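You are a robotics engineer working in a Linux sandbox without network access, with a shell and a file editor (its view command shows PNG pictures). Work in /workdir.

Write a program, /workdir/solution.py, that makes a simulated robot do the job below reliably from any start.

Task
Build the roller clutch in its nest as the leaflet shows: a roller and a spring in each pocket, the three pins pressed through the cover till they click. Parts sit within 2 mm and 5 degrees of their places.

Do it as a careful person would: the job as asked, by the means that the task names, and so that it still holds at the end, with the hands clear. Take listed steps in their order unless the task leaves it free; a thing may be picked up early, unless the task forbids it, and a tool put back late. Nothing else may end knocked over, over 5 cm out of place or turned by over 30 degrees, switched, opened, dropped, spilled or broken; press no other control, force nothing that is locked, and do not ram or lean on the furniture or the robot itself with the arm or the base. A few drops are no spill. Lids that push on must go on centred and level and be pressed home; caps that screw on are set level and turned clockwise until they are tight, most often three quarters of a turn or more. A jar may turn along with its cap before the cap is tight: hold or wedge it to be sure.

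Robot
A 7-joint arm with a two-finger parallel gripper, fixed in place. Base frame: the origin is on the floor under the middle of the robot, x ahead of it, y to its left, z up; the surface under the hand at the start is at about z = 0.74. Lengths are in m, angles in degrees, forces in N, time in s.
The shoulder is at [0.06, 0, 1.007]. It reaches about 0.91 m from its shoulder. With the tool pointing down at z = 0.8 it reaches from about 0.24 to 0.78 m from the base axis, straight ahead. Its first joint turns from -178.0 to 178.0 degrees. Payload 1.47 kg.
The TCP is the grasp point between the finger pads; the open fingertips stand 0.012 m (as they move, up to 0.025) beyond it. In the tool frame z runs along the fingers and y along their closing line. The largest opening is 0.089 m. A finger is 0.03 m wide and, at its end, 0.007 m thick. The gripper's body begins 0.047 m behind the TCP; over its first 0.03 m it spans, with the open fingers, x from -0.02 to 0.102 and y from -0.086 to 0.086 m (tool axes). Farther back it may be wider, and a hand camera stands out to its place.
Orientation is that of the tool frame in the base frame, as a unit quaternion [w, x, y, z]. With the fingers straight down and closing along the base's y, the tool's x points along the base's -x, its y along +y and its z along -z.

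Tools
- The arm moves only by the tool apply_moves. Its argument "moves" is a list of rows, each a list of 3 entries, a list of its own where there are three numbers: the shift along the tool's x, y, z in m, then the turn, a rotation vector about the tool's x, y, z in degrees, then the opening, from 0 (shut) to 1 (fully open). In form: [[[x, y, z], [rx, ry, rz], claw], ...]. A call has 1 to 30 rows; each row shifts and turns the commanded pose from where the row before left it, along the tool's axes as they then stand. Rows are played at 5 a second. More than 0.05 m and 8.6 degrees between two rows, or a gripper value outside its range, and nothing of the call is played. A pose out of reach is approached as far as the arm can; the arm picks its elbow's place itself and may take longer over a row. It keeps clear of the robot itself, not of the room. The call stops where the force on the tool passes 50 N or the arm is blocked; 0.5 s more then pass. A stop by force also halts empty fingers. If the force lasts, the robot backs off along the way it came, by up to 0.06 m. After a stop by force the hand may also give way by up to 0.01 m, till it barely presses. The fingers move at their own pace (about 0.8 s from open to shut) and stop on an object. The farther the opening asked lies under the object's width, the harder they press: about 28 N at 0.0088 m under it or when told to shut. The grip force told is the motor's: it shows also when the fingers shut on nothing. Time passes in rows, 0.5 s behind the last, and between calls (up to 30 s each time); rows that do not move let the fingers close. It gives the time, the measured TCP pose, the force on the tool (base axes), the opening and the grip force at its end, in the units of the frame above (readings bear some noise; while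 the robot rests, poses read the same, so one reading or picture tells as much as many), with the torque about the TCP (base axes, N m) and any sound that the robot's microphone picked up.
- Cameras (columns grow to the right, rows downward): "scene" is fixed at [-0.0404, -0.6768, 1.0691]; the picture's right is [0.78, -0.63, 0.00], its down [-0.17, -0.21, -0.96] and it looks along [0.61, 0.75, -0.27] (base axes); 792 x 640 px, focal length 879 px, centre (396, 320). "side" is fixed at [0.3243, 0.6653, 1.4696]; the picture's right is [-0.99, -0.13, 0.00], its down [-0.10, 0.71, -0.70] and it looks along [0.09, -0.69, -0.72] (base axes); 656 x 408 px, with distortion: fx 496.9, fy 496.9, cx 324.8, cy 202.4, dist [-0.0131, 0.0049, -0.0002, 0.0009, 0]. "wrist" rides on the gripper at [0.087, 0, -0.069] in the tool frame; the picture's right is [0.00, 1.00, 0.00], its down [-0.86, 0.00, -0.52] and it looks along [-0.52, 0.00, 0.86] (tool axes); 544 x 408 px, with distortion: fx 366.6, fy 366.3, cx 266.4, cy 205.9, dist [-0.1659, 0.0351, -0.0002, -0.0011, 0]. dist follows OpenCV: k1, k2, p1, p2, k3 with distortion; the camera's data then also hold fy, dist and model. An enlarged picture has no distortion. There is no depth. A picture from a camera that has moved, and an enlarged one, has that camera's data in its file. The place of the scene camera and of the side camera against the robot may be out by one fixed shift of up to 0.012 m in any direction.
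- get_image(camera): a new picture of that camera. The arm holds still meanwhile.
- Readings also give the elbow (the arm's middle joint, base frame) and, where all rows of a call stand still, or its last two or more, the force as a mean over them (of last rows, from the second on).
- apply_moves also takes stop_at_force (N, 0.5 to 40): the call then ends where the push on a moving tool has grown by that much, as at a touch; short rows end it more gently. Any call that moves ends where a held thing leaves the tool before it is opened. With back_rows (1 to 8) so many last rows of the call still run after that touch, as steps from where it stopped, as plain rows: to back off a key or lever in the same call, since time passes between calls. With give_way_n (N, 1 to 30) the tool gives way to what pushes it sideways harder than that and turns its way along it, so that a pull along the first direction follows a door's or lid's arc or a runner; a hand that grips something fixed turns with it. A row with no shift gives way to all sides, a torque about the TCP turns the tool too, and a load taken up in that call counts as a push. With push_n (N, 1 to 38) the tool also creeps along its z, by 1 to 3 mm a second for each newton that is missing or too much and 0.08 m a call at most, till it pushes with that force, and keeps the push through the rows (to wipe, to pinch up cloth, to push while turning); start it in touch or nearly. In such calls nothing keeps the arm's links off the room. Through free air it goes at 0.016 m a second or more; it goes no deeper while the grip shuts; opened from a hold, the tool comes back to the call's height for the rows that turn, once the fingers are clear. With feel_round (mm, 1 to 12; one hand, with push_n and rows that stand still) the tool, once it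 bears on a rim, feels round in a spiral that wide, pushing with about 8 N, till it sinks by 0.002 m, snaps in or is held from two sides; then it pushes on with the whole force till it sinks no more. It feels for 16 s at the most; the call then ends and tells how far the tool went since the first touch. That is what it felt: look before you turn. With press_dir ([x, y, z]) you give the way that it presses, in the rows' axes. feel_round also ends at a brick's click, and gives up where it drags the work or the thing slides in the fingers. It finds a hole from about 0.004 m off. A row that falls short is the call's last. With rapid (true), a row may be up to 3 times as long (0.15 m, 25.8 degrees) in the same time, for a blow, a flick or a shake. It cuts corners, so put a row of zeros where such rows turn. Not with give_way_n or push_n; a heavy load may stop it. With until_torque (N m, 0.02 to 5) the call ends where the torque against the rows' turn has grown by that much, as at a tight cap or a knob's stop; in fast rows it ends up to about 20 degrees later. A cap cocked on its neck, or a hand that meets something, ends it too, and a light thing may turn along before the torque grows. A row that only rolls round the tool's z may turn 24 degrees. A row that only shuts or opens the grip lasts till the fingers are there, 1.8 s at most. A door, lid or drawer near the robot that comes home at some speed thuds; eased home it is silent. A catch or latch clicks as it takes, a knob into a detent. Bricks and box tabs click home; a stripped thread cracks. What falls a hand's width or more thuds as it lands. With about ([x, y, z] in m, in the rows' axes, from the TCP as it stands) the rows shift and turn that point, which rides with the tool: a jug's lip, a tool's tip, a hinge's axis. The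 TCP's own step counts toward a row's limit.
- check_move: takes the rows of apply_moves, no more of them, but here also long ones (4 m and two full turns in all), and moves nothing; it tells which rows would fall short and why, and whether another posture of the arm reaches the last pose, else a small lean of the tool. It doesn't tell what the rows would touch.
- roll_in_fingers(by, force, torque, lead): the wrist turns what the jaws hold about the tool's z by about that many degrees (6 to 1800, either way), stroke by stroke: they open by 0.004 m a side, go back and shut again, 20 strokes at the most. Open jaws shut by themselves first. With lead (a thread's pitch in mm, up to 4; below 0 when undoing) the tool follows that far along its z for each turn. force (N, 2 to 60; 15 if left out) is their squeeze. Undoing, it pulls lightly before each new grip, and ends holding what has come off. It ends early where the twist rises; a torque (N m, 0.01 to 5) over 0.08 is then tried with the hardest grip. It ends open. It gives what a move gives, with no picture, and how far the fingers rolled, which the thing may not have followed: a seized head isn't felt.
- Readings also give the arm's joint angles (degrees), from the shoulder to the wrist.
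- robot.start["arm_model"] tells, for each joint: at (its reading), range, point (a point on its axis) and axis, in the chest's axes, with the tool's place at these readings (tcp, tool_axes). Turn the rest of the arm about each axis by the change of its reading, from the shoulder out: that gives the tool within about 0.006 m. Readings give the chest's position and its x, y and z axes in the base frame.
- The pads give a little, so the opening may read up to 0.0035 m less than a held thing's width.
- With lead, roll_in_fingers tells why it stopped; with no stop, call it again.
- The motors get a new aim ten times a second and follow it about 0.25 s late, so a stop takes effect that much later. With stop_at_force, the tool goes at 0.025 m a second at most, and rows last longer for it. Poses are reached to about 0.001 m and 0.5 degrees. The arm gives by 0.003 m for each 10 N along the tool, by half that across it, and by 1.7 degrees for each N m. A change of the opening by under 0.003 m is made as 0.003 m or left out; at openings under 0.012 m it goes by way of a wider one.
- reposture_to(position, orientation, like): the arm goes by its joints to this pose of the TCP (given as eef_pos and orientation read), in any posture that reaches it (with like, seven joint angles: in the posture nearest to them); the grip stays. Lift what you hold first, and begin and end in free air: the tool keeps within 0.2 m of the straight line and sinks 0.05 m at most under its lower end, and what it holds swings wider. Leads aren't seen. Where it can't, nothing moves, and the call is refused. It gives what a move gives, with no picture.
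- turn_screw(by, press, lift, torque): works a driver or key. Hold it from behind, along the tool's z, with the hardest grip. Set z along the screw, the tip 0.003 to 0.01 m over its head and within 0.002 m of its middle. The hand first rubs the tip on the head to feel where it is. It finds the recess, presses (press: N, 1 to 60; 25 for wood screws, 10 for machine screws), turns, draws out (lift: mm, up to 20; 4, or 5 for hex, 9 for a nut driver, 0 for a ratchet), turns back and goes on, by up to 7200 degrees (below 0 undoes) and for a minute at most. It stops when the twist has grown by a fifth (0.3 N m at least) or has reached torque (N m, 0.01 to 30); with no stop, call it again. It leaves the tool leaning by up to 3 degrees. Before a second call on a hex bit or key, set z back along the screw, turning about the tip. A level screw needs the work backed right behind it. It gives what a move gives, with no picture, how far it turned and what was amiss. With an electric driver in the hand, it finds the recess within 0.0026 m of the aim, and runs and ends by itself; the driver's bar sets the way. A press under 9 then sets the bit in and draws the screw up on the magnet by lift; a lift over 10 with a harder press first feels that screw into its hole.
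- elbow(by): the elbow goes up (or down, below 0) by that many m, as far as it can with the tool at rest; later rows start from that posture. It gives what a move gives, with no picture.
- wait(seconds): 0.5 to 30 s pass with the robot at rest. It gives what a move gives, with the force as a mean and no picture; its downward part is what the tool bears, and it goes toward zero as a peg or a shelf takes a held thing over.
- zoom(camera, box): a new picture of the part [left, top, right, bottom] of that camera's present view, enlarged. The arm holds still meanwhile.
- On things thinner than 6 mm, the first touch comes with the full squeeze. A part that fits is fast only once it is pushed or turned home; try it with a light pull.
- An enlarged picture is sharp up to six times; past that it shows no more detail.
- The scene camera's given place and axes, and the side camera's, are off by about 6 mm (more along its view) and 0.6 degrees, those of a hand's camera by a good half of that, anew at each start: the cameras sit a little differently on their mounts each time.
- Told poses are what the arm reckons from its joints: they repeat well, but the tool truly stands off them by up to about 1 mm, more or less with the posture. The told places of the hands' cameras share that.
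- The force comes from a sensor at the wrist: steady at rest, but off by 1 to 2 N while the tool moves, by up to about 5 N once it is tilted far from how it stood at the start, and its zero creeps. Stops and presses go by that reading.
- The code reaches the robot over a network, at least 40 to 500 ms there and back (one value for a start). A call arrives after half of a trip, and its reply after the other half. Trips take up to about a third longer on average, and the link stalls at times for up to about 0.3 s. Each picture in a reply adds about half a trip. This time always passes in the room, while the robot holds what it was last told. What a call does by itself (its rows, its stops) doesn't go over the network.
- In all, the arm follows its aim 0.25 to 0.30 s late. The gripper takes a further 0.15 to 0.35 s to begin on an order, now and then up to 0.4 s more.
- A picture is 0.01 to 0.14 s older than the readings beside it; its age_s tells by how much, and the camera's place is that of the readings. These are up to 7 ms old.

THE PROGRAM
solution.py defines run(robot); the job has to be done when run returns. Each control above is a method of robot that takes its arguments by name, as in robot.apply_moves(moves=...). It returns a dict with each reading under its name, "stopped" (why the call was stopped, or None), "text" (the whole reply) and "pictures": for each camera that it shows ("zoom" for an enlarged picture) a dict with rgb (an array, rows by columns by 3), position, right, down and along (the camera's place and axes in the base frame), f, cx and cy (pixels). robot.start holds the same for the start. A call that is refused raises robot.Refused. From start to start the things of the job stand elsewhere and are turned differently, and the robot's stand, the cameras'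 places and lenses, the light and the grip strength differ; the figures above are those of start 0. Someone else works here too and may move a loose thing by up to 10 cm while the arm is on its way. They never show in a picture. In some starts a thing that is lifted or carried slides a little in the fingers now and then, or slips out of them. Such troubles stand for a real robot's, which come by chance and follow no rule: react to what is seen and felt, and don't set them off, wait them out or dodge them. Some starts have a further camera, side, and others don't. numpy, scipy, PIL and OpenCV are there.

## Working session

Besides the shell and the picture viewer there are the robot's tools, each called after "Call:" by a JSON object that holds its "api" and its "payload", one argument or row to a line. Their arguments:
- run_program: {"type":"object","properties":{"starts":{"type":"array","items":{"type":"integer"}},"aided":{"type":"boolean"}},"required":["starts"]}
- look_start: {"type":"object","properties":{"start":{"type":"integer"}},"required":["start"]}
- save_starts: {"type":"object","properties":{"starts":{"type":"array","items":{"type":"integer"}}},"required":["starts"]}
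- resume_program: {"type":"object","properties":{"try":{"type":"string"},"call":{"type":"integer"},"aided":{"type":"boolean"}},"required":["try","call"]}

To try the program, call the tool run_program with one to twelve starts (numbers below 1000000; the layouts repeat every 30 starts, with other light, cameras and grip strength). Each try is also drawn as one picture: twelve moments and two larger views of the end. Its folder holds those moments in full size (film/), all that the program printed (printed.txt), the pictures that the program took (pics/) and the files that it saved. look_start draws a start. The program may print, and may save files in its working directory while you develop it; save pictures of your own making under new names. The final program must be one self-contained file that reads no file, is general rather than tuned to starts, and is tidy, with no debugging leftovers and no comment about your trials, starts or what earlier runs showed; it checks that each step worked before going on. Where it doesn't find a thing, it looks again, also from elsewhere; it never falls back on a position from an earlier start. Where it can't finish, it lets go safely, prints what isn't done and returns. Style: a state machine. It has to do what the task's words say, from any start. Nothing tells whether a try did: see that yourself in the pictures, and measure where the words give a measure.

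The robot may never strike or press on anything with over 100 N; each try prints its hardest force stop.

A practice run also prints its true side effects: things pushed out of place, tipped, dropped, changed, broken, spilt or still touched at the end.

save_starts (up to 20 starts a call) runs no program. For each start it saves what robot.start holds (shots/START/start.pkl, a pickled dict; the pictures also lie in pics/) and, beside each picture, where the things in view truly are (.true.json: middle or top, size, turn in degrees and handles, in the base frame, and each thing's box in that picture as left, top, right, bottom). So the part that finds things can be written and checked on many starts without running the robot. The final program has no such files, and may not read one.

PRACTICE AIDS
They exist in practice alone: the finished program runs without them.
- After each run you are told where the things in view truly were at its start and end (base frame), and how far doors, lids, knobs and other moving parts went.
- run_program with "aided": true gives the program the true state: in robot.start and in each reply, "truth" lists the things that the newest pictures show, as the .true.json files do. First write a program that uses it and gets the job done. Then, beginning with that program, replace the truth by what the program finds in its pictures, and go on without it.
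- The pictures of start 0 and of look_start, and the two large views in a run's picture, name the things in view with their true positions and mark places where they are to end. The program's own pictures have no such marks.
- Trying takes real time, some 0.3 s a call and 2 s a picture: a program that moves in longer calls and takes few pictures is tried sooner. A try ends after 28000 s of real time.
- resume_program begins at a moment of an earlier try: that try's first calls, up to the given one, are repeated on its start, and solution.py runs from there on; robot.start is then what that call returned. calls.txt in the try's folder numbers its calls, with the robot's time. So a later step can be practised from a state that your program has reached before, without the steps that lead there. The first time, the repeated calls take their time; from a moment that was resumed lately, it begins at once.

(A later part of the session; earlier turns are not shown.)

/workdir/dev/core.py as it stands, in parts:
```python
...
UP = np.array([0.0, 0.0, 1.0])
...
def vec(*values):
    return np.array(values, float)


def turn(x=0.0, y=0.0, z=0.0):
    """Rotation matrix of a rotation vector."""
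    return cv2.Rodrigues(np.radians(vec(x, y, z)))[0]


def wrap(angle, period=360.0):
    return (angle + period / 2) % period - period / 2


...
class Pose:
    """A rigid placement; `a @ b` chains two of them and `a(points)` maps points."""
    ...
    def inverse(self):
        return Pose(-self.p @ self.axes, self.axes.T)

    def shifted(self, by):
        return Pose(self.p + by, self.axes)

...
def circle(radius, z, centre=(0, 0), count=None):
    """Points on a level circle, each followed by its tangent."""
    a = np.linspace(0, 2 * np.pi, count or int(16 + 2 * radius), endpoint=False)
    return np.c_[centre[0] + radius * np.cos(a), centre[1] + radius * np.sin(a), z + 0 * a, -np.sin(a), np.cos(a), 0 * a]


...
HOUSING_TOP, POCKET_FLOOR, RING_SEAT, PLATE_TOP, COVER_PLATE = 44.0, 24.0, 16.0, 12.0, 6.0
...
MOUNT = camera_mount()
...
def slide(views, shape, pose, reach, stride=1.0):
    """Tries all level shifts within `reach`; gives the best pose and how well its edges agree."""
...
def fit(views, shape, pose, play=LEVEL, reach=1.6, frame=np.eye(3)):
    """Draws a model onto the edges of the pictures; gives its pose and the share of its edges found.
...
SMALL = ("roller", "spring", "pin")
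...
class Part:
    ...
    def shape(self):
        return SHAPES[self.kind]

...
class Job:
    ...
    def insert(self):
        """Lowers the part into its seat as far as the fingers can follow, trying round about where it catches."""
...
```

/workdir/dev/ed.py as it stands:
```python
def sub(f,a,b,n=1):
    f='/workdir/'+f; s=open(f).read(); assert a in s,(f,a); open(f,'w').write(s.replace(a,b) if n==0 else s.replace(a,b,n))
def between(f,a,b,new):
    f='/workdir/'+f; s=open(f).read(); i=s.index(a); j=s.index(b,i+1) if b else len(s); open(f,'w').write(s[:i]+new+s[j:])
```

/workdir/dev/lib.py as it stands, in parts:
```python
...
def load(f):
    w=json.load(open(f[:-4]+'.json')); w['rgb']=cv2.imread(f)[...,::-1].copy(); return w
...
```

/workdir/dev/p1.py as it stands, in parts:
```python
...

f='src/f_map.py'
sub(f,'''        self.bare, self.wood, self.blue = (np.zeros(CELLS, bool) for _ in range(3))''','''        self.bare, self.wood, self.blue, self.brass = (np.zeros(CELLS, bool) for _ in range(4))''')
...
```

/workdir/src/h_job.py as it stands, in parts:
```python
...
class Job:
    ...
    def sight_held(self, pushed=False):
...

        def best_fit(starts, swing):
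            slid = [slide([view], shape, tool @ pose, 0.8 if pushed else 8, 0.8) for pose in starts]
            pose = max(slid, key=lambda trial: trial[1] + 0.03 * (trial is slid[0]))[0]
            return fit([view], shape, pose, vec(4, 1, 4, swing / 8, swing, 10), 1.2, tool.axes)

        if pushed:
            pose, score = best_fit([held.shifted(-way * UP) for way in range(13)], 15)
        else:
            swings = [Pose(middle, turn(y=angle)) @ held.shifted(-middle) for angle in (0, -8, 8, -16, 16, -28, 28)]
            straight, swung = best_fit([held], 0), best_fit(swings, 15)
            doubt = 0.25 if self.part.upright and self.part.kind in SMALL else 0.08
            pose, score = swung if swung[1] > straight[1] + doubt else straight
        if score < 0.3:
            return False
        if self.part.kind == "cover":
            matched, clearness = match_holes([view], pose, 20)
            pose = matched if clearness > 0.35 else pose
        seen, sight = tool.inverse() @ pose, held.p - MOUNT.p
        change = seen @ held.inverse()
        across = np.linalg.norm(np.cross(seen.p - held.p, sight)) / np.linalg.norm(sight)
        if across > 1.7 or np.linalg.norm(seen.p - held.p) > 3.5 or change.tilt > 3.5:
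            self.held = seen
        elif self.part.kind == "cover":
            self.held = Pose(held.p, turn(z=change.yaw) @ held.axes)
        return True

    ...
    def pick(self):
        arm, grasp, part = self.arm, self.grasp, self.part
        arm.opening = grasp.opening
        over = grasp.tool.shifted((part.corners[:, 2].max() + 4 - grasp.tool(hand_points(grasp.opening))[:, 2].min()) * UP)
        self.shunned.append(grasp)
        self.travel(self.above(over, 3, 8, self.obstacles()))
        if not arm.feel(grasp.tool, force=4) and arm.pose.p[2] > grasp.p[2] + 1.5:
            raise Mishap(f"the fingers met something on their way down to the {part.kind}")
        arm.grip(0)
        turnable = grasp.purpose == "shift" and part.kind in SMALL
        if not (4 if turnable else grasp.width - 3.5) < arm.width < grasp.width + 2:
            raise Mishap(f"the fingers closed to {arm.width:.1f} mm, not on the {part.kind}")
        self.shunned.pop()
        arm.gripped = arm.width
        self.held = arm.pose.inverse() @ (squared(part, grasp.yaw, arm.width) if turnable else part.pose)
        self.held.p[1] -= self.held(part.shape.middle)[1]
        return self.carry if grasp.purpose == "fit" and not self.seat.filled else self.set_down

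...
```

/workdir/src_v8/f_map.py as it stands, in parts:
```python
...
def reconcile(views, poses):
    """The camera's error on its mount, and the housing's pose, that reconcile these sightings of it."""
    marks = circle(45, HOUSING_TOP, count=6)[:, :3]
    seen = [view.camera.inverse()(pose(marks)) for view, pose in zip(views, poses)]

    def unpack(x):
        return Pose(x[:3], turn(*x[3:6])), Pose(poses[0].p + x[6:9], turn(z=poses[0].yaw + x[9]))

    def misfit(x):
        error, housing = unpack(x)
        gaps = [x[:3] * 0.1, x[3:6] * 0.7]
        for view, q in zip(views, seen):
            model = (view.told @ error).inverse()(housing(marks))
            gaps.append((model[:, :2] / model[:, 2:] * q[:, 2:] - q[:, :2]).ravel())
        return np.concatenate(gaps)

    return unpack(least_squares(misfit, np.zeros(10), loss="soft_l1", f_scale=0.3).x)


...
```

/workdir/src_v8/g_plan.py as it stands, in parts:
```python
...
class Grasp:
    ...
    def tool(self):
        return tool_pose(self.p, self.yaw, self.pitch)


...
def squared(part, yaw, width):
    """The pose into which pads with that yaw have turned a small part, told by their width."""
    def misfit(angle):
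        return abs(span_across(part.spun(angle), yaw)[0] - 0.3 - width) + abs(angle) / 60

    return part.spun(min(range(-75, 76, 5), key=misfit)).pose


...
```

```bash
cd /workdir && cat > dev/cal3.py <<'EOF'
import sys; sys.path.insert(0,'/workdir/dev')
from lib import *
import core
from core import *
D={**pickle.load(open('dev/cal0.pkl','rb')),**pickle.load(open('dev/cal1.pkl','rb'))}
marks = circle(45, HOUSING_TOP, count=6)[:, :3]
def rec(S,wp,wr,wd,loss,fs):
    told=[Pose(*s[0]) for s in S]; poses=[Pose(*s[2]) for s in S]
    seen=[Pose(*s[1]).inverse()(p(marks)) for s,p in zip(S,poses)]
    def unpack(x): return Pose(x[:3], turn(*x[3:6])), Pose(poses[0].p + x[6:9], turn(z=poses[0].yaw + x[9]))
    def misfit(x):
        error,housing=unpack(x); gaps=[x[:3]*wp,x[3:6]*wr]
        for t,q in zip(told,seen):
            m=(t@error).inverse()(housing(marks)); g=m[:,:2]/m[:,2:]*q[:,2:]-q[:,:2]
            gaps.append((g+(wd-1)*(g-g.mean(0))).ravel())
        return np.concatenate(gaps)
    return unpack(least_squares(misfit,np.zeros(10),loss=loss,f_scale=fs).x)
V={'old':(0.1,0.7,1,'soft_l1',0.3),'r2':(0.1,2,1,'soft_l1',0.3),'r4':(0.1,vec(0.7,0.7,4),1,'soft_l1',0.3),
   'q':(vec(.4,.4,.15),3,1,'linear',1),'q2':(vec(.4,.4,.15),3,3,'soft_l1',2),'q3':(0.1,vec(2,2,3),1,'soft_l1',1),'q4':(0.1,2,1,'linear',1),'q5':(0.1,4,1,'linear',1),'q6':(0.1,2,3,'linear',1)}
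for name,v in V.items():
    R=[]
    for run,(e0,S,held) in D.items():
        if len(S)<5: continue
        e,h=rec(S,*v); ch=MOUNT@e@(MOUNT@Pose(*e0)).inverse()
        hs=[ch(a+b)-a for a,b,s in held if s>0.5 and np.linalg.norm(b)<8]
        if len(hs)<5: continue
        R.append((*np.median(hs,0),wrap(h.yaw-90,60),*Rotation.from_matrix(e.axes).as_rotvec(degrees=True)))
        if run=='032_start214': r214=R[-1]
    R=np.array(R); print(name,len(R),'mean',R.mean(0),'std',R.std(0),'max',np.abs(R-R.mean(0)).max(0),'214',np.array(r214))
EOF
python3 dev/cal3.py
```

```text
old 45 mean [ 0.18  0.08 -0.    0.03  0.01 -0.01  0.02] std [0.27 0.25 0.31 0.41 0.29 0.21 0.32] max [0.56 0.59 1.52 2.08 0.7  0.48 1.9 ] 214 [ 0.16 -0.18  0.17 -2.05  0.42 -0.33  1.92]
r2 45 mean [ 0.18  0.1  -0.01  0.05  0.    0.    0.  ] std [0.28 0.3  0.3  0.23 0.2  0.13 0.04] max [0.49 1.44 1.46 0.6  0.57 0.33 0.19] 214 [ 0.47  1.54  0.1  -0.28  0.25  0.04  0.19]
r4 45 mean [ 0.18  0.1  -0.    0.05  0.01 -0.   -0.  ] std [0.27 0.32 0.31 0.24 0.29 0.21 0.01] max [0.55 1.56 1.52 0.63 0.71 0.46 0.03] 214 [ 0.36  1.66  0.18 -0.1   0.4   0.14  0.03]
q 45 mean [ 0.17  0.11  0.01  0.05  0.01 -0.01 -0.  ] std [0.31 0.31 0.3  0.23 0.12 0.09 0.03] max [0.62 1.48 1.3  0.61 0.35 0.23 0.1 ] 214 [ 0.52  1.59 -0.12 -0.19  0.25  0.1   0.1 ]
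q2 45 mean [ 0.17  0.1   0.01  0.05  0.01 -0.01  0.  ] std [0.28 0.29 0.3  0.23 0.18 0.12 0.05] max [0.5  1.39 1.5  0.61 0.45 0.28 0.19] 214 [ 0.39  1.49  0.12 -0.27  0.34  0.09  0.19]
q3 45 mean [ 0.18  0.1  -0.    0.05  0.01 -0.    0.  ] std [0.29 0.32 0.3  0.23 0.16 0.11 0.02] max [0.49 1.55 1.41 0.61 0.42 0.25 0.08] 214 [ 0.51  1.65  0.09 -0.18  0.23  0.04  0.08]
q4 45 mean [ 0.18  0.1  -0.    0.05  0.01 -0.    0.  ] std [0.29 0.31 0.3  0.23 0.15 0.11 0.04] max [0.49 1.46 1.38 0.6  0.38 0.23 0.17] 214 [ 0.51  1.56  0.07 -0.28  0.22  0.02  0.17]
q5 45 mean [ 0.18  0.1  -0.    0.05  0.   -0.   -0.  ] std [0.32 0.32 0.31 0.23 0.06 0.04 0.01] max [0.69 1.59 1.33 0.6  0.14 0.09 0.05] 214 [ 0.65  1.7  -0.01 -0.16  0.09  0.01  0.05]
q6 45 mean [ 0.17  0.1   0.    0.05  0.01 -0.    0.  ] std [0.27 0.28 0.3  0.24 0.22 0.14 0.07] max [0.53 1.26 1.5  0.6  0.53 0.3  0.34] 214 [ 0.35  1.36  0.24 -0.44  0.35  0.03  0.35]
```

```bash
cd /workdir && grep -E "^  held|^carry|^set_down|reached" runs/032_start214/log.txt | cut -c1-200 | head -90
```

```text
carry #82 ring0
  held exp[-0.17  0.   26.29] dfoot[ 0.3  -1.94 -0.19] dmid[ 0.3  -1.94 -0.19] rot[ 0.  -0.  -0.5] s0.73 true[0.3 1.1 0. ] t0
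  reached 42.8 offset [0. 0.] slant 0
carry #109 race1
  held exp[-0.74  0.03 46.98] dfoot[ 0.2  -1.58 -0.03] dmid[ 0.22 -1.8  -0.03] rot[-0.73 -0.06 -0.14] s0.73 true[-0.2  0.3  0.5] t0
  reached 24.3 offset [0. 0.] slant 0
carry #210 roller2
  held exp[-7.87 -0.04 38.98] dfoot[ 0.4  -2.37  0.04] dmid[ 0.4  -2.37  0.04] rot[ 0.    0.   -0.02] s0.65 true[-1.1 -0.  -0.1] t1
  reached 31.4 offset [0. 0.] slant 0
carry #234 roller3
  held exp[ 7.48  0.   39.07] dfoot[ 0.09 -1.68 -0.09] dmid[ 0.09 -1.68 -0.09] rot[-0.    0.    0.08] s0.69 true[-0.5  0.   0.6] t0
  reached 32.6 offset [0. 0.] slant 0
carry #261 roller4
  held exp[ 7.58  0.02 38.87] dfoot[ 0.29 -1.7  -0.25] dmid[ 0.29 -1.7  -0.25] rot[-0.    0.    0.01] s0.51 true[-0.9  0.1  0.3] t0
  reached 32.1 offset [0. 0.] slant 0
carry #283 roller5
  held exp[ 7.21 -0.01 39.  ] dfoot[ 1.03 -1.74 -0.27] dmid[ 1.03 -1.74 -0.27] rot[ 0.  0. -0.] s0.68 true[ 0.1  0.2 -0.2] t1
  reached 32.0 offset [0. 0.] slant 0
carry #309 roller6
  held exp[-7.13  0.02 38.81] dfoot[ 1.09 -2.05 -0.4 ] dmid[ 1.09 -2.05 -0.4 ] rot[0.   0.   0.02] s0.67 true[0.1 0.2 0.2] t0
  reached 32.2 offset [0. 0.] slant 0
set_down #397 roller7
  held exp[-12.41   0.03  34.74] dfoot[ 0.41 -2.37  0.53] dmid[ 0.41 -2.3   0.53] rot[-0.   -0.    1.24] s0.59 true[-0.4  0.6 -0. ] t0
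carry #413 roller7
  held exp[-6.89 -0.   38.82] dfoot[ 1.7  -1.8  -0.77] dmid[ 1.7  -1.8  -0.77] rot[-0.    0.    0.07] s0.64 true[-0.2  0.8  0.5] t1
  reached 32.7 offset [0. 0.] slant 0
carry #523 spring8
  held exp[-7.35  0.02 38.5 ] dfoot[-0.09 -1.95  0.12] dmid[-0.1  -1.95  0.12] rot[ 0.    0.   -3.17] s0.63 true[-0.8  0.1 -0.4] t1
  reached 30.8 offset [0. 0.] slant 0
carry #558 spring9
  held exp[ 7.71 -0.04 38.48] dfoot[-0.08 -1.38  0.4 ] dmid[-0.08 -1.38  0.4 ] rot[-0.   -0.   -0.94] s0.66 true[-0.4  0.8  0.1] t0
  reached 31.3 offset [0. 0.] slant 0
set_down #600 spring10
  held exp[-5.2   0.02 33.08] dfoot[ 0.77 -1.99  0.14] dmid[ 0.77 -2.    0.14] rot[ 0.   -0.   -0.14] s0.77 true[ 0.3  1.  -0.4] t0
carry #616 spring10
  held exp[ 7.52 -0.02 38.59] dfoot[ 0.17 -1.43  0.87] dmid[ 0.17 -1.43  0.87] rot[ 0.    0.   -0.51] s0.68 true[-0.4  0.7  0. ] t0
  reached 31.0 offset [0. 0.] slant 0
carry #651 spring11
  held exp[ 7.36 -0.01 38.67] dfoot[ 0.47 -1.41  0.88] dmid[ 0.47 -1.41  0.88] rot[ 0.    0.   -0.79] s0.65 true[0.1 0.  0.8] t0
  held exp[ 7.36 -0.01 38.67] dfoot[ 1.4  -1.08  0.04] dmid[ 1.32 -1.12  0.04] rot[-0.18  0.49  2.7 ] s0.40 true[ 0.1 -0.3  0.3] t0
  reached 31.2 offset [0.8 0. ] slant 0
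set_down #679 spring12
  held exp[-3.26 -0.02 33.04] dfoot[-0.33 -1.72 -0.06] dmid[-0.33 -1.83 -0.06] rot[ 0.    0.   -3.81] s0.73 true[-0.7  0.2  0.4] t0
carry #695 spring12
  held exp[-7.51  0.01 38.5 ] dfoot[ 0.78 -1.95  0.02] dmid[ 0.78 -1.95  0.02] rot[ 0.    0.   -2.59] s0.64 true[0.7 0.3 0. ] t1
  reached 31.5 offset [0. 0.] slant 0
carry #858 spring13
  held exp[-7.23  0.05 38.9 ] dfoot[-3.25  5.76 -0.2 ] dmid[-3.25  5.76 -0.2 ] rot[-0.    0.   -2.95] s0.61 true[-0.3  0.9  0.3] t1
  held exp[-10.47   5.81  38.7 ] dfoot[ 0.26 -0.16  0.33] dmid[ 0.31 -0.14  0.33] rot[ 0.13 -0.32 -1.38] s0.64 true[ 3.3 -5.4  0.9] t0
  held exp[-10.47   5.81  38.7 ] dfoot[ 0.74  0.1  -0.  ] dmid[ 0.72  0.11 -0.  ] rot[ 0.1   0.07 -2.81] s0.69 true[ 3.6 -5.   0.8] t0
  held exp[-10.47   5.81  38.7 ] dfoot[ 0.16 -0.07  0.28] dmid[ 0.24 -0.09  0.28] rot[-0.14 -0.5  -1.21] s0.63 true[ 2.7 -4.8  0.7] t0
  held exp[-10.47   5.81  38.7 ] dfoot[ 0.74  0.07 -0.01] dmid[ 0.72  0.1  -0.01] rot[ 0.17  0.11 -2.84] s0.68 true[ 2.6 -4.9  0.9] t0
  held exp[-10.47   5.81  38.7 ] dfoot[0.75 0.03 0.  ] dmid[0.73 0.08 0.  ] rot[ 0.27  0.14 -2.96] s0.68 true[ 2.3 -5.   0.6] t0
  held exp[-10.47   5.81  38.7 ] dfoot[-1.02  0.04  0.03] dmid[-1.02  0.07  0.03] rot[ 0.13  0.04 -3.07] s0.65 true[ 3.2 -5.2 -0.2] t1
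  held exp[-10.47   5.81  38.7 ] dfoot[ 0.13 -0.08  0.25] dmid[ 0.22 -0.1   0.25] rot[-0.13 -0.53 -0.95] s0.63 true[ 2.8 -4.6  0.4] t1
  held exp[-10.47   5.81  38.7 ] dfoot[ 0.18 -0.12  0.23] dmid[ 0.21 -0.12  0.23] rot[ 0.02 -0.22 -1.09] s0.65 true[ 2.9 -5.6  0.8] t1
  held exp[-10.47   5.81  38.7 ] dfoot[ 0.15 -0.1   0.23] dmid[ 0.21 -0.11  0.23] rot[-0.03 -0.34 -1.03] s0.65 true[ 2.3 -5.  -0.4] t1
  reached 43.8 offset [-1.7 -0. ] slant 0
set_down #948 spring13
  held exp[-10.47   5.81  38.7 ] dfoot[5.29 0.05 0.16] dmid[5.28 0.05 0.16] rot[ 0.    0.   -0.35] s0.65 true[ 2.4 -5.1 -0.1] t1
carry #1037 spring13
  held exp[-7.25 -0.05 38.5 ] dfoot[2.84 5.63 0.32] dmid[2.85 5.63 0.32] rot[ 0.   -0.   -2.65] s0.57 true[ 0.3  0.7 -0.1] t0
  held exp[-4.41  5.58 38.82] dfoot[-0.46  0.37  0.6 ] dmid[-0.4   0.22  0.6 ] rot[-0.92 -0.36 -2.76] s0.74 true[-2.7 -4.8  0.3] t0
  held exp[-4.41  5.58 38.82] dfoot[-0.58  0.35  0.51] dmid[-0.51  0.21  0.51] rot[-0.84 -0.48 -2.8 ] s0.72 true[-2.3 -5.2  0.3] t0
  held exp[-4.41  5.58 38.82] dfoot[-0.32  0.33  0.56] dmid[-0.42  0.27  0.57] rot[-0.36  0.62 -3.44] s0.70 true[-2.5 -5.1  0.5] t0
  held exp[-4.41  5.58 38.82] dfoot[ 0.05  0.02 -0.04] dmid[-0.02 -0.04 -0.04] rot[-0.33  0.46  0.35] s0.60 true[-3.1 -5.1  0.4] t0
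  held exp[-4.41  5.58 38.82] dfoot[-0.57  0.28  0.61] dmid[-0.47  0.19  0.61] rot[-0.53 -0.61 -1.45] s0.68 true[-3.3 -5.7  0. ] t1
  held exp[-4.41  5.58 38.82] dfoot[-0.71  0.39  0.49] dmid[-0.59  0.27  0.49] rot[-0.72 -0.68 -1.93] s0.68 true[-2.9 -4.9  0.1] t1
  held exp[-4.41  5.58 38.82] dfoot[-0.58  0.41  0.61] dmid[-0.43  0.26  0.61] rot[-0.92 -0.93 -2.16] s0.71 true[-3.1 -4.9 -0.2] t1
  held exp[-4.41  5.58 38.82] dfoot[-0.68  0.32  0.49] dmid[-0.59  0.21  0.49] rot[-0.67 -0.55 -2.43] s0.65 true[-3.4 -5.3 -1.4] t1
  held exp[-4.41  5.58 38.82] dfoot[-0.44  0.32  0.59] dmid[-0.42  0.19  0.59] rot[-0.75 -0.14 -2.7 ] s0.68 true[-3.4 -4.9 -0.1] t1
  reached 43.2 offset [-1.7 -0. ] slant 0
set_down #1127 spring13
  held exp[-4.41  5.58 38.82] dfoot[-0.24  0.31  0.29] dmid[-0.23  0.31  0.29] rot[ 0.   -0.   -2.02] s0.62 true[-2.7 -4.7 -0.6] t1
carry #1226 spring13
  held exp[-7.76  0.   39.25] dfoot[-2.43  5.67 -0.06] dmid[-2.43  5.67 -0.06] rot[ 0.   -0.   -4.24] s0.59 true[-0.2  0.6  0. ] t0
  held exp[-10.19   5.68  39.19] dfoot[0.65 0.21 0.1 ] dmid[0.82 0.09 0.1 ] rot[-0.73 -1.06 -1.1 ] s0.67 true[ 2.5 -4.9  0.9] t0
  held exp[-10.19   5.68  39.19] dfoot[0.64 0.21 0.1 ] dmid[0.82 0.09 0.1 ] rot[-0.73 -1.08 -1.09] s0.68 true[ 2.3 -5.1  0.8] t0
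  held exp[-10.19   5.68  39.19] dfoot[0.65 0.21 0.09] dmid[0.82 0.1  0.1 ] rot[-0.7  -1.   -1.12] s0.68 true[ 2.7 -4.8  1.1] t0
  held exp[-10.19   5.68  39.19] dfoot[ 0.7   0.2  -0.02] dmid[ 0.69  0.2  -0.02] rot[ 0.    0.01 -1.88] s0.69 true[ 2.4 -5.   0.9] t0
  held exp[-10.19   5.68  39.19] dfoot[0.64 0.22 0.11] dmid[0.82 0.1  0.11] rot[-0.73 -1.1  -1.04] s0.69 true[ 2.4 -5.1  0.4] t0
  held exp[-10.19   5.68  39.19] dfoot[-1.17  0.2   0.09] dmid[-0.97  0.07  0.09] rot[-0.8  -1.25 -1.  ] s0.69 true[ 1.8 -5.  -0.3] t1
  held exp[-10.19   5.68  39.19] dfoot[0.67 0.2  0.1 ] dmid[0.82 0.09 0.11] rot[-0.65 -0.91 -1.14] s0.69 true[ 1.9 -5.1 -0.1] t0
  held exp[-10.19   5.68  39.19] dfoot[0.66 0.2  0.09] dmid[0.82 0.09 0.1 ] rot[-0.68 -0.96 -1.14] s0.69 true[ 2.  -5.4 -0.3] t0
  held exp[-10.19   5.68  39.19] dfoot[0.66 0.21 0.09] dmid[0.82 0.09 0.09] rot[-0.69 -0.98 -1.13] s0.70 true[ 2.4 -5.3 -0.2] t0
  reached 43.0 offset [-1.7 -0. ] slant 0
set_down #1316 spring13
  held exp[-10.19   5.68  39.19] dfoot[4.74 0.15 0.22] dmid[4.74 0.15 0.22] rot[ 0.    0.   -1.15] s0.59 true[ 1.6 -5.2 -0.6] t1
carry #1405 spring13
  held exp[-7.76 -0.01 38.87] dfoot[2.67 5.77 0.35] dmid[2.67 5.77 0.35] rot[ 0.    0.   -3.12] s0.61 true[-0.   0.3  0.6] t0
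```

```bash
cd /workdir && grep -E "origin|^  held|inspect|housing \[" runs/032_start213/log.txt | cut -c1-200 | head -40; for r in runs/03[12]_*; do echo -n "$r "; grep -h origin $r/log.txt | tr -d '\n'; grep -o "foot -\?[0-9.]*" $r/log.txt | awk '{print $2}' | sort -n | awk '{a[NR]=$1} END{print " median foot", a[int(NR/2)]}'; done
```

```text
  origin [  0.     0.   739.21]
  inspect ring [ 422.9 -131.7    4.3] y60 t0 s0.76 foot 0.3 moved [ 0.4  0.3 -0.2] true[ 423. -132.    4.] y-49.0 t0
  held exp[-0.95  0.01 26.59] dfoot[ 1.6   0.17 -2.82] dmid[ 1.6   0.17 -2.82] rot[-0.   -0.    0.13] s0.75 true[-0.5  1.2 -1. ] t0
  housing [567.86 120.33] yaw90.61 z0.1 s0.86
  inspect race [408.2 117.9  17.7] y0 t0 s0.73 foot 0.7 moved [-0.2 -0.1  0.7] true[408. 117.  17.] y76.0 t0
  held exp[ 0.11  0.   46.89] dfoot[ 1.64  0.14 -2.66] dmid[ 1.64  0.14 -2.66] rot[ 0. -0. -0.] s0.69 true[-0.1  0.5 -1.5] t0
  housing [567.87 120.27] yaw90.60 z0.1 s0.88
  inspect roller [691.2 210.5  10.4] y0 t0 s0.60 foot 0.9 moved [0.5 0.1 1.4] true[691. 209.   9.] y-141.0 t0
  housing [568.11 120.  ] yaw90.66 z0.1 s0.70
  held exp[-8.05  0.04 39.14] dfoot[ 1.42  0.29 -1.99] dmid[ 1.42  0.29 -1.99] rot[-0.  -0.  -0.1] s0.62 true[-1.2  0.6 -0.9] t1
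  housing [567.82 120.41] yaw90.65 z0.7 s0.72
  inspect roller [368.6 227.5   9.9] y0 t0 s0.64 foot 0.4 moved [ 2.1  1.1 -0.4] true[369. 227.   9.] y-79.0 t0
  housing [568.23 120.7 ] yaw90.64 z0.5 s0.84
  held exp[ 6.67 -0.   39.13] dfoot[ 1.54  0.15 -2.64] dmid[ 1.54  0.15 -2.64] rot[ 0.   -0.   -0.24] s0.68 true[ 0.7  0.7 -1.1] t0
  housing [567.94 120.48] yaw90.61 z0.7 s0.87
  inspect roller [703.6 333.1   9.3] y-0 t0 s0.71 foot -0.2 moved [-0.8 -0.7 -0.4] true[704. 333.   9.] y-166.0 t0
  held exp[-2.17  0.01 33.61] dfoot[ 0.91  0.26 -1.87] dmid[ 0.91  0.21 -1.87] rot[ 0.    0.   -1.92] s0.63 true[-0.   1.2 -0.2] t0
  inspect roller [431.5 322.9   8.4] y42 t0 s0.59 foot -1.1 moved [-0.3 -0.9 -1.1] true[432. 323.   9.] y-155.0 t0
  housing [567.43 120.26] yaw90.64 z0.1 s0.82
  held exp[ 7.61 -0.06 38.82] dfoot[ 2.08 -0.02 -3.26] dmid[ 2.08 -0.02 -3.26] rot[-0.   -0.    0.04] s0.72 true[ 0.9  1.2 -0.1] t1
  housing [567.93 120.16] yaw90.62 z-0.1 s0.84
  inspect roller [722.8 238.8  10.5] y-0 t0 s0.64 foot 1.0 moved [2.1 0.  1.6] true[723. 237.   9.] y-133.0 t0
  housing [567.47 120.3 ] yaw90.70 z0.1 s0.78
  held exp[ 7.33 -0.05 39.19] dfoot[ 1.4   0.15 -1.61] dmid[ 1.4   0.15 -1.61] rot[ 0.   -0.   -0.01] s0.63 true[-1.5 -0.1 -0.4] t1
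  housing [568.04 120.33] yaw90.63 z0.4 s0.73
  inspect roller [467.7   5.2  10.2] y133 t0 s0.66 foot 0.7 moved [ 0.  -0.6  0.9] true[468.   5.   9.] y-156.0 t0
  housing [567.4  120.06] yaw90.69 z0.2 s0.82
  held exp[-6.96 -0.03 38.62] dfoot[ 1.69  0.26 -1.96] dmid[ 1.69  0.26 -1.96] rot[-0.   -0.    0.04] s0.48 true[ 1.1  0.5 -1.3] t1
  housing [567.91 120.31] yaw90.62 z-0.2 s0.86
  inspect roller [416.2 253.4   5.7] y-179 t91 s0.30 foot -0.5 moved [-9.1  7.1 -0.8] 
  inspect pin [503.8  38.7  11.5] y88 t9 s0.45 foot -1.2 moved [ 2.5  8.5 -9.5] true[505.  38.   9.] y-41.0 t0
  inspect roller [504.6  38.4  10.2] y-0 t0 s0.55 foot 0.7 moved [-0.  -0.3  0.7] true[505.  38.   9.] y-41.0 t0
  housing [567.67 119.51] yaw90.67 z0.0 s0.79
  held exp[-7.59 -0.06 38.8 ] dfoot[ 1.35  0.32 -1.72] dmid[ 1.35  0.32 -1.72] rot[-0.   -0.    0.05] s0.52 true[ 0.1  0.4 -0.7] t1
  housing [567.78 120.15] yaw90.61 z0.1 s0.80
  inspect spring [675.3  97.6  10.3] y133 t0 s0.75 foot 0.8 moved [ 0.  -1.4 -0.6] true[675.  97.   9.] y131.0 t0
  housing [568.37 119.83] yaw90.65 z-0.1 s0.65
  held exp[-7.58  0.04 39.25] dfoot[-0.23  0.36 -0.95] dmid[-0.23  0.36 -0.95] rot[-0.    0.   -2.01] s0.72 true[-1.5  0.4 -1.1] t0
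  housing [567.74 120.3 ] yaw90.66 z0.3 s0.70
  housing [567.97 120.18] yaw90.65 z0.4 s0.69
runs/031_start200   origin [  0.     0.   740.39] median foot -0.3
runs/031_start201   origin [  0.     0.   739.83] median foot -0.0
runs/031_start202   origin [  0.     0.   739.32] median foot 0.6
runs/031_start203   origin [  0.     0.   739.74] median foot 0.4
runs/031_start204   origin [  0.     0.   740.74] median foot -0.8
runs/031_start205   origin [  0.     0.   740.21] median foot 0.0
runs/031_start206   origin [  0.     0.   739.29] median foot 1.0
runs/031_start207   origin [  0.     0.   740.31] median foot 0.8
runs/031_start208   origin [  0.     0.   739.79] median foot 0.3
runs/031_start209   origin [  0.     0.   739.44] median foot 0.5
runs/031_start210   origin [  0.     0.   739.51] median foot -0.2
runs/031_start222   origin [  0.     0.   740.14] median foot -0.0
runs/032_start212   origin [  0.     0.   740.79] median foot -0.5
runs/032_start213   origin [  0.     0.   739.21] median foot 0.4
runs/032_start214   origin [  0.     0.   740.31] median foot -0.3
runs/032_start215   origin [  0.     0.   739.53] median foot 0.4
runs/032_start216   origin [  0.     0.   739.89] median foot 0.5
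runs/032_start217   origin [  0.     0.   740.11] median foot 0.7
runs/032_start218   origin [  0.     0.   739.19] median foot -0.2
runs/032_start219   origin [  0.     0.   739.59] median foot 0.6
runs/032_start220   origin [  0.     0.   739.81] median foot 0.5
runs/032_start221   origin [  0.     0.   739.64] median foot -0.0
runs/032_start223   origin [  0.     0.   739.64] median foot 0.5
runs/032_start229   origin [  0.     0.   739.69] median foot 0.2
```

```bash
cd /workdir && cp -r src src_v9 && python3 - <<'EOF'
import sys; sys.path.insert(0,'dev')
from ed import *
sub('src/f_map.py',"gaps = [x[:3] * 0.1, x[3:6] * 0.7]","gaps = [x[:3] * 0.1, x[3:6] * (1.5, 1.5, 3)]")
sub('src/f_map.py','loss="soft_l1", f_scale=0.3','loss="soft_l1", f_scale=0.8')
between('src/h_job.py',"        def best_fit(starts, swing):","        if score < 0.3:\n            return False",'''        def best_fit(starts, swing):
            slid = [slide([view], shape, tool @ pose, 0.8, 0.8) for pose in starts]
            pose = max(slid, key=lambda trial: trial[1] + 0.03 * (trial is slid[0]))[0]
            return fit([view], shape, pose, vec(4, 1, 4, swing / 8, swing, 10), 1.2, tool.axes)

        if pushed:
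            pose, score = best_fit([held.shifted(-way * UP) for way in range(13)], 15)
        else:
            slides = [held.shifted((way, 0, 0)) for way in sorted(np.linspace(-8, 8, 11), key=abs)]
            swings = [Pose(middle, turn(y=angle)) @ pose.shifted(-middle)
                      for angle, pose in product((0, -8, 8, -16, 16, -28, 28), slides)]
            straight, swung = best_fit(slides, 0), best_fit(swings, 15)
            doubt = 0.25 if self.part.upright and self.part.kind in SMALL else 0.08
            pose, score = swung if swung[1] > straight[1] + doubt else straight
''')
sub('src/h_job.py',"""        seen, sight = tool.inverse() @ pose, held.p - MOUNT.p
""","""        seen, sight = centred(tool.inverse() @ pose, shape), held.p - MOUNT.p
""")
sub('src/h_job.py',"np.linalg.norm(seen.p - held.p) > 3.5","np.linalg.norm(seen.p - held.p) > 4.5")
sub('src/h_job.py',"""        self.held = arm.pose.inverse() @ (squared(part, grasp.yaw, arm.width) if turnable else part.pose)
        self.held.p[1] -= self.held(part.shape.middle)[1]
""","""        self.held = centred(arm.pose.inverse() @ (squared(part, grasp.yaw, arm.width) if turnable else part.pose), part.shape)
""")
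EOF
cat dev/ed.py; sed -n 255,292p src/h_job.py; cat src/g_plan.py
```

```text
def sub(f,a,b,n=1):
    f='/workdir/'+f; s=open(f).read(); assert a in s,(f,a); open(f,'w').write(s.replace(a,b) if n==0 else s.replace(a,b,n))
def between(f,a,b,new):
    f='/workdir/'+f; s=open(f).read(); i=s.index(a); j=s.index(b,i+1) if b else len(s); open(f,'w').write(s[:i]+new+s[j:])
    def sight_held(self, pushed=False):
        """Looks at the part in the fingers and notes where it has slid, swung or been pushed up; tells whether it was seen."""
        shape, held = self.part.shape, self.held
        view = self.arm.look_at((self.arm.pose @ held)(shape.middle), shape.radius + 12)
        tool = view.tool.shifted(self.seen_high * (self.grasp.tool.axes[2] @ view.tool.axes.T))
        middle = held(shape.middle)

        def best_fit(starts, swing):
            slid = [slide([view], shape, tool @ pose, 0.8, 0.8) for pose in starts]
            pose = max(slid, key=lambda trial: trial[1] + 0.03 * (trial is slid[0]))[0]
            return fit([view], shape, pose, vec(4, 1, 4, swing / 8, swing, 10), 1.2, tool.axes)

        if pushed:
            pose, score = best_fit([held.shifted(-way * UP) for way in range(13)], 15)
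        else:
            slides = [held.shifted((way, 0, 0)) for way in sorted(np.linspace(-8, 8, 11), key=abs)]
            swings = [Pose(middle, turn(y=angle)) @ pose.shifted(-middle)
                      for angle, pose in product((0, -8, 8, -16, 16, -28, 28), slides)]
            straight, swung = best_fit(slides, 0), best_fit(swings, 15)
            doubt = 0.25 if self.part.upright and self.part.kind in SMALL else 0.08
            pose, score = swung if swung[1] > straight[1] + doubt else straight
        if score < 0.3:
            return False
        if self.part.kind == "cover":
            matched, clearness = match_holes([view], pose, 20)
            pose = matched if clearness > 0.35 else pose
        seen, sight = centred(tool.inverse() @ pose, shape), held.p - MOUNT.p
        change = seen @ held.inverse()
        across = np.linalg.norm(np.cross(seen.p - held.p, sight)) / np.linalg.norm(sight)
        if across > 1.7 or np.linalg.norm(seen.p - held.p) > 4.5 or change.tilt > 3.5:
            self.held = seen
        elif self.part.kind == "cover":
            self.held = Pose(held.p, turn(z=change.yaw) @ held.axes)
        return True

    # -- states: getting to know the bench

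    def find_housing(self):
# ---------------------------------------------------------------- choosing grasps

@dataclass
class Hold:
    """How a kind of part is held for fitting it."""
    width: float      # between the pads
    band: tuple       # the heights on the part that the pads can bear on
    tips: tuple       # heights of the fingertips above the part's foot, the best first
    offset: float     # of the part from the middle of the pads, to keep them off the race or the hub
    entered: float    # its foot is in the seat once it is below this height
    pressing: tuple   # opening of the fingers and their greatest force for pressing it home


HOLDS = {
    "ring": Hold(48.0, (0, 8), (2.5,), 0, 43.0, (14, 12)),
    "race": Hold(42.0, (20, 33), (22.5,), 0, 28.0, (30, 15)),
    "cover": Hold(56.6, (6, 17), (8.0,), 0, 47.0, (42, 18)),
    "roller": Hold(12.0, (0, 19), (13.2, 14.7), 7.5, 34.5, (0, 10)),
    "spring": Hold(8.7, (0, 19), (13.2, 14.7), 7.5, 34.5, (0, 8)),
    "pin": Hold(12.0, (16, 25), (18.0,), 5, 42.3, (0, 36)),
}
STEEPEST, SHALLOWEST = 63.0, -27.0


@dataclass(eq=False)
class Grasp:
    """`purpose` is "fit" (into the clutch), "shift" (to a free spot), "erect" (stand it up on one) or "drag" (into the open)."""
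    purpose: str
    p: np.ndarray
    yaw: float
    pitch: float
    width: float
    cost: float
    opening: float = 0.0

    @property
    def tool(self):
        return tool_pose(self.p, self.yaw, self.pitch)


@lru_cache(maxsize=64)
def hand_points(width):
    """Points all over the hand, close together at the fingertips."""
    clouds = []
    for index, (low, high) in enumerate(hand_boxes(width)):
        spacing = (3, 3.5, 8) if index < 4 else (9, 12, 30)
        ticks = [np.linspace(a, b, int((b - a) / step) + 2) for a, b, step in zip(low, high, spacing)]
        clouds.append(np.array(list(product(*ticks))))
    return np.vstack(clouds)


def grasp_points(width):
    """Points on the hand and in the gap between its fingertips, where nothing but the part may be."""
    gap = product(np.linspace(-15, 15, 9), np.linspace(-width / 2, width / 2, int(width / 4) + 1), [fingertip(width)])
    return np.vstack([hand_points(width), list(gap)])


class Obstacles:
    """The map's heights with the loose parts on it, for telling how much room a pose leaves."""
    MARGINS = ((8, 0.0), (4, 0.4), (2, 1.0), (0, 2.5))

    def __init__(self, bench, parts):
        heights = bench.with_parts(parts)
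        self.heights = {margin: cv2.dilate(heights, disc(margin)) for margin in (0, 2, 4, 8, 20)}

    def depth(self, points, margin):
        """How deep each point is in the obstacles once they are widened by a margin."""
        return self.heights[margin][cell_of(points)] - points[..., 2]

    def crowding(self, points):
        """0 with room all round, up to 2.5 for a near miss, and 6 or more for an overlap."""
        for margin, cost in self.MARGINS:
            depth = self.depth(points, margin)
            if depth.max() < -0.7:
                return cost
        return 6 + np.minimum(depth[depth > -0.7] + 1, 10).sum() / 20


def fitting_grasps(part, side):
    """Upright grasps; `side` tells whether the part is to sit on the camera's side of the pads' middle."""
    hold = HOLDS[part.kind]
    yaws = part.pose.yaw + vec(0, 180) if part.kind == "spring" else np.arange(0, 360, 10.0)
    for yaw, (rank, tips) in product(yaws, enumerate(hold.tips)):
        p = part.pose.p - side * hold.offset * toward(yaw)
        p[2] = part.level + tips + fingertip(hold.width)
        yield Grasp("fit", p, yaw, 0.0, hold.width, 0.5 * rank)


def pad_grasps(purpose, point, yaw, pitch, width, cost, floor):
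    """Grasps with `point` at various places on the pads that keep the fingertips above `floor`."""
    axes, slope = tool_pose(point, yaw, pitch).axes, np.radians(pitch)
    for across, back in product((0, -4, -7, -10, -11.5, -13, 4, 7, 10, 11.5, 13), (2, 3.5, 5, 7)):
        if point[2] - back * np.cos(slope) - 15 * abs(np.sin(slope)) - across * np.sin(slope) > floor:
            bite = min(back, 15 - abs(across), 5)
            p = point - axes @ (across, 0, fingertip(width) - back)
            yield Grasp(purpose, p, yaw, pitch, width, cost + 0.25 * (5 - bite) + 0.01 * abs(across))


def span_across(part, yaw):
    """The width of a part between the pads of a tool with that yaw, and where its middle lies along their closing line."""
    closing = toward(yaw + 90)
    if part.kind not in SMALL and abs(part.pose.axes[:, 2] @ closing) < 0.7:
        return HOLDS[part.kind].width, part.middle @ closing
    return float(np.ptp(part.corners @ closing)), ((part.corners @ closing).min() + (part.corners @ closing).max()) / 2


def squared(part, yaw, width):
    """The pose into which pads with that yaw have turned a small part, told by their width."""
    def misfit(angle):
        return abs(span_across(part.spun(angle), yaw)[0] - 0.3 - width) + abs(angle) / 60

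    return part.spun(min(range(-75, 76, 5), key=misfit)).pose


def shifting_grasps(part):
    """Grasps, leaning if need be, for taking a part elsewhere; pads that meet a small part askew turn it square."""
    hold, level, axis = HOLDS[part.kind], part.level, part.pose.axes[:, 2]
    lying = abs(part.pose.tilt - 90) < 15
    if part.upright:
        point, floor = part.middle + (part.shape.height / 2 - 3.5) * UP, level + 1.2 + hold.band[0] * (part.kind != "pin")
        square, period = part.pose.yaw, 90 if part.kind == "spring" else 15
    elif part.kind in SMALL or abs(part.pose.tilt - 90) < 30:
        point, floor = part.pose((0, 0, np.mean(hold.band))), level + 1.2
        square, period = heading(axis), 90 if lying else 180
    else:
        return
    turns = range(0, 360, 15 if part.kind in SMALL and (part.upright or lying) else period)
    for skew, pitch in product(turns, (0, 10, 20, 30, 37, 43, 50, -10, -20)):
        yaw = square + skew
        if pitch == 0 or abs(wrap(yaw - bearing(point))) < 100:
            width, centre = span_across(part, yaw)
            backward = part.kind != "roller" and toward(yaw) @ axis > 0.5
            cost = 3.2 + 0.02 * abs(pitch) + backward + (skew % period > 0) * (1 + abs(wrap(skew, 90)) / 60)
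            middle = point + (centre - point @ toward(yaw + 90)) * toward(yaw + 90)
            touched = part.corners[np.argsort(part.corners @ toward(yaw + 90))[[0, -1]]] * (1, 1, 0) + middle[2] * UP
            for grasp in pad_grasps("shift", middle, yaw, pitch, width, cost, floor):
                across, _, along = grasp.tool.inverse()(touched).T
                if skew % period == 0 or np.abs(across).max() < 13.5 and along.max() < fingertip(width) - 1:
                    yield grasp


def erecting_grasps(part):
    """Grasps at the upper end of a part that lies or leans, from which a swing of the wrist stands it up."""
    poses, clear = [part.pose], 0 if part.kind in SMALL else HOLDS[part.kind].band[0] + 0.5
    if part.kind in ("roller", "ring"):
        poses.append(part.pose @ Pose((0, 0, part.shape.height), turn(y=180)))
    for pose in poses:
        point = pose((0, 0, part.shape.height - {"pin": 4.5, "ring": 2.0}.get(part.kind, 3.0)))
        for yaw, swing in ((heading(pose.axes[:, 2]) + 180, -pose.tilt), (heading(pose.axes[:, 2]), pose.tilt)):
            width = span_across(part, yaw)[0]
            for pitch in (*np.arange(SHALLOWEST, STEEPEST + 1, 9.0), -swing):
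                if not (SHALLOWEST - 4 <= pitch + swing <= STEEPEST and SHALLOWEST - 10 <= pitch <= STEEPEST):
                    continue
                cost = 0.5 + 0.01 * max(abs(pitch), abs(pitch + swing))
                for grasp in pad_grasps("erect", point, yaw, pitch, width, cost, part.level + 0.9):
                    tips = grasp.tool([(x, 0, fingertip(width)) for x in (-15, 15)])
                    if pose.inverse()(tips)[:, 2].min() > clear:
                        yield grasp


def toppling_grasps(part):
    """Grasps at the top of a pin or race that stands on its head, from which a swing of the wrist lays it down."""
    point, width = part.pose((0, 0, 3)), {"pin": 6.0, "race": 48.0}[part.kind]
    for yaw, (pitch, then) in product(np.arange(0, 360, 20.0), ((SHALLOWEST, STEEPEST), (STEEPEST, SHALLOWEST))):
        for grasp in pad_grasps("erect", point, yaw, pitch, width, 1.0, part.level + 0.9):
            tool = tool_pose(grasp.p, yaw, then)
            lowest = (tool @ grasp.tool.inverse())(part.corners)[:, 2].min()
            if tool([(x, 0, fingertip(width)) for x in (-15, 15)])[:, 2].min() > lowest + 1.5:
                yield grasp


def dragging_grasps(part):
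    """Touches of the shut fingertips' lowest edge on top of a small part."""
    heights = np.linspace(*HOLDS[part.kind].band, 5)[1:4] if part.kind in SMALL else ()
    for height, twist, pitch in product(heights, range(-90, 91, 15), (10, 20, 30, 45)):
        spot = part.pose(height * UP)
        tool = tool_pose((*spot[:2], part.corners[:, 2].max()), bearing(spot) + twist, pitch)
        yield Grasp("drag", tool((15, 0, -fingertip(0))), tool.yaw, pitch, 0, 10 + apart(spot, part.middle) / 10)


def way_out(part, tool, obstacles):
    """The shift that takes a part, and the fingertips on it, best away from what crowds them."""
    room = np.minimum(ndimage.distance_transform_edt(obstacles.heights[0] < part.level + 3) * CELL, 40)

    def merit(way):
        hindrance = obstacles.crowding(tool(hand_points(0)) + way) + min(strain(tool.shifted(way)), 9)
        return room[cell_of(np.linspace(part.middle, part.middle + way, 6))].sum() - 20 * hindrance

    return max((35 * toward(angle) for angle in bearing(part.middle) + 180 + np.arange(0, 360, 15)), key=merit)


def settling_grasps(part, side):
    """The grasps that get a part on toward its seat: fitting it if it stands, else standing it up."""
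    if part.kind in ("pin", "race") and part.pose.tilt > 135:
        return toppling_grasps(part)
    return fitting_grasps(part, side) if part.upright else erecting_grasps(part)


def cheapest(grasps, obstacles, limit):
    """The cheapest of these grasps that is within reach, the room that it leaves counted in; None if all pass the limit."""
    best, strains = None, {}
    for grasp in sorted(grasps, key=lambda grasp: grasp.cost):
        if grasp.cost >= limit:
            break
        attitude = grasp.yaw, grasp.pitch
        if attitude not in strains:
            strains[attitude] = max(strain(grasp.tool), strain(grasp.tool.shifted(60 * UP)))
        for spare, extra in ((10, 0), (5, 0.5)) if grasp.cost + strains[attitude] < limit else ():
            opening = max(round(grasp.width) + spare, 14) if grasp.width else 0
            lift = grasp.tool.axes[:, 2] * (fingertip(grasp.width) - fingertip(opening))
            cost = grasp.cost + strains[attitude] + extra + obstacles.crowding(grasp.tool(grasp_points(opening)) + lift)
            if cost < limit:
                best, limit, grasp.opening = grasp, cost, opening
    return best


def best_grasp(part, side, obstacles, shunned, liked_yaw):
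    """The best way to take hold of a part; grasps like those in `shunned` have failed before."""
    grasps = [*shifting_grasps(part), *settling_grasps(part, side), *dragging_grasps(part)]
    for grasp in grasps:
        grasp.cost += abs(wrap(grasp.yaw - bearing(grasp.p))) / 300 + min(abs(wrap(grasp.yaw - liked_yaw)), 40) / 200
        grasp.cost += 4 * sum(apart(grasp.p, old.p) < 40 and abs(wrap(grasp.yaw - old.yaw)) < 25
                              and grasp.purpose == old.purpose for old in shunned)
    return cheapest(grasps, obstacles, 26)


def ready_for_grasp(part, side, obstacles):
    """Whether a part put down there, give or take a little, needs no further shift."""
    return all(cheapest(settling_grasps(part.spun(slack), side), obstacles, 2.6) for slack in (-8, 8))


def free_spot(part, held, pitch, side, bench, obstacles, vacated):
    """The tool pose, at that pitch, for setting a held part down where the next grasp has room; None if there is none."""
    room = ndimage.distance_transform_edt(obstacles.heights[0] == 0) * CELL - part.shape.radius
    radius = from_point(SHOULDER)
    usable = (room > 30) & (radius > 340) & (radius < 640) & (np.abs(GRID[..., 1] - bench.housing.p[1]) < 420)
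    for place in vacated:
        usable &= from_point(place) > 40
    cost = np.where(usable & (GRID[..., 0] > 310), from_point(part.middle) - 4 * np.minimum(room, 60), np.inf)[::12, ::12]
    spots = GRID[::12, ::12].reshape(-1, 3)[np.argsort(cost, axis=None)[:np.isfinite(cost).sum()]]
    second_best = None
    for spot, twist in product(spots, sorted(range(-120, 121, 20), key=abs)):
        axes = tool_pose(spot, bearing(spot) + twist, pitch).axes @ held.axes
        placed = Part(part.kind, resting(part.kind, axes, spot, 0))
        tool = placed.pose @ held.inverse()
        if not (within_reach(tool) and within_reach(tool.shifted(90 * UP))):
            continue
        hand = tool(hand_points(round(HOLDS[part.kind].width) + 16))
        if obstacles.crowding(hand + (3 - min(hand[:, 2].min(), 0)) * UP) > 0:
            continue
        second_best = second_best or tool
        if not placed.upright and placed.pose.tilt < 70 or ready_for_grasp(placed, side, obstacles):
            return tool
    return second_best
```

```bash
cd /workdir && python3 - <<'EOF'
import sys; sys.path.insert(0,'dev')
from ed import *
sub('src/g_plan.py','''def squared(part, yaw, width):''','''def centred(held, shape):
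    """That pose in the tool frame, moved to midway between the pads."""
    return held.shifted((0, -held(shape.middle)[1], 0))


def squared(part, yaw, width):''')
EOF
./build.sh "mishaps=8" && python3 dev/lint.py; python3 dev/cal1.py 032_start214 | grep calib
```

```text
undefined {'trouble'}
unused {'_', '__call__', '__matmul__'}
attrs? set()
long []
calib [ 2.71 -3.97 11.12] [0.22 0.01 0.06] [567.98 170.06  -0.13] 89.82118885870588
calib [ 2.7  -3.87 11.14] [0.26 0.01 0.06] [567.97 170.06  -0.14] 89.82365893534835
```

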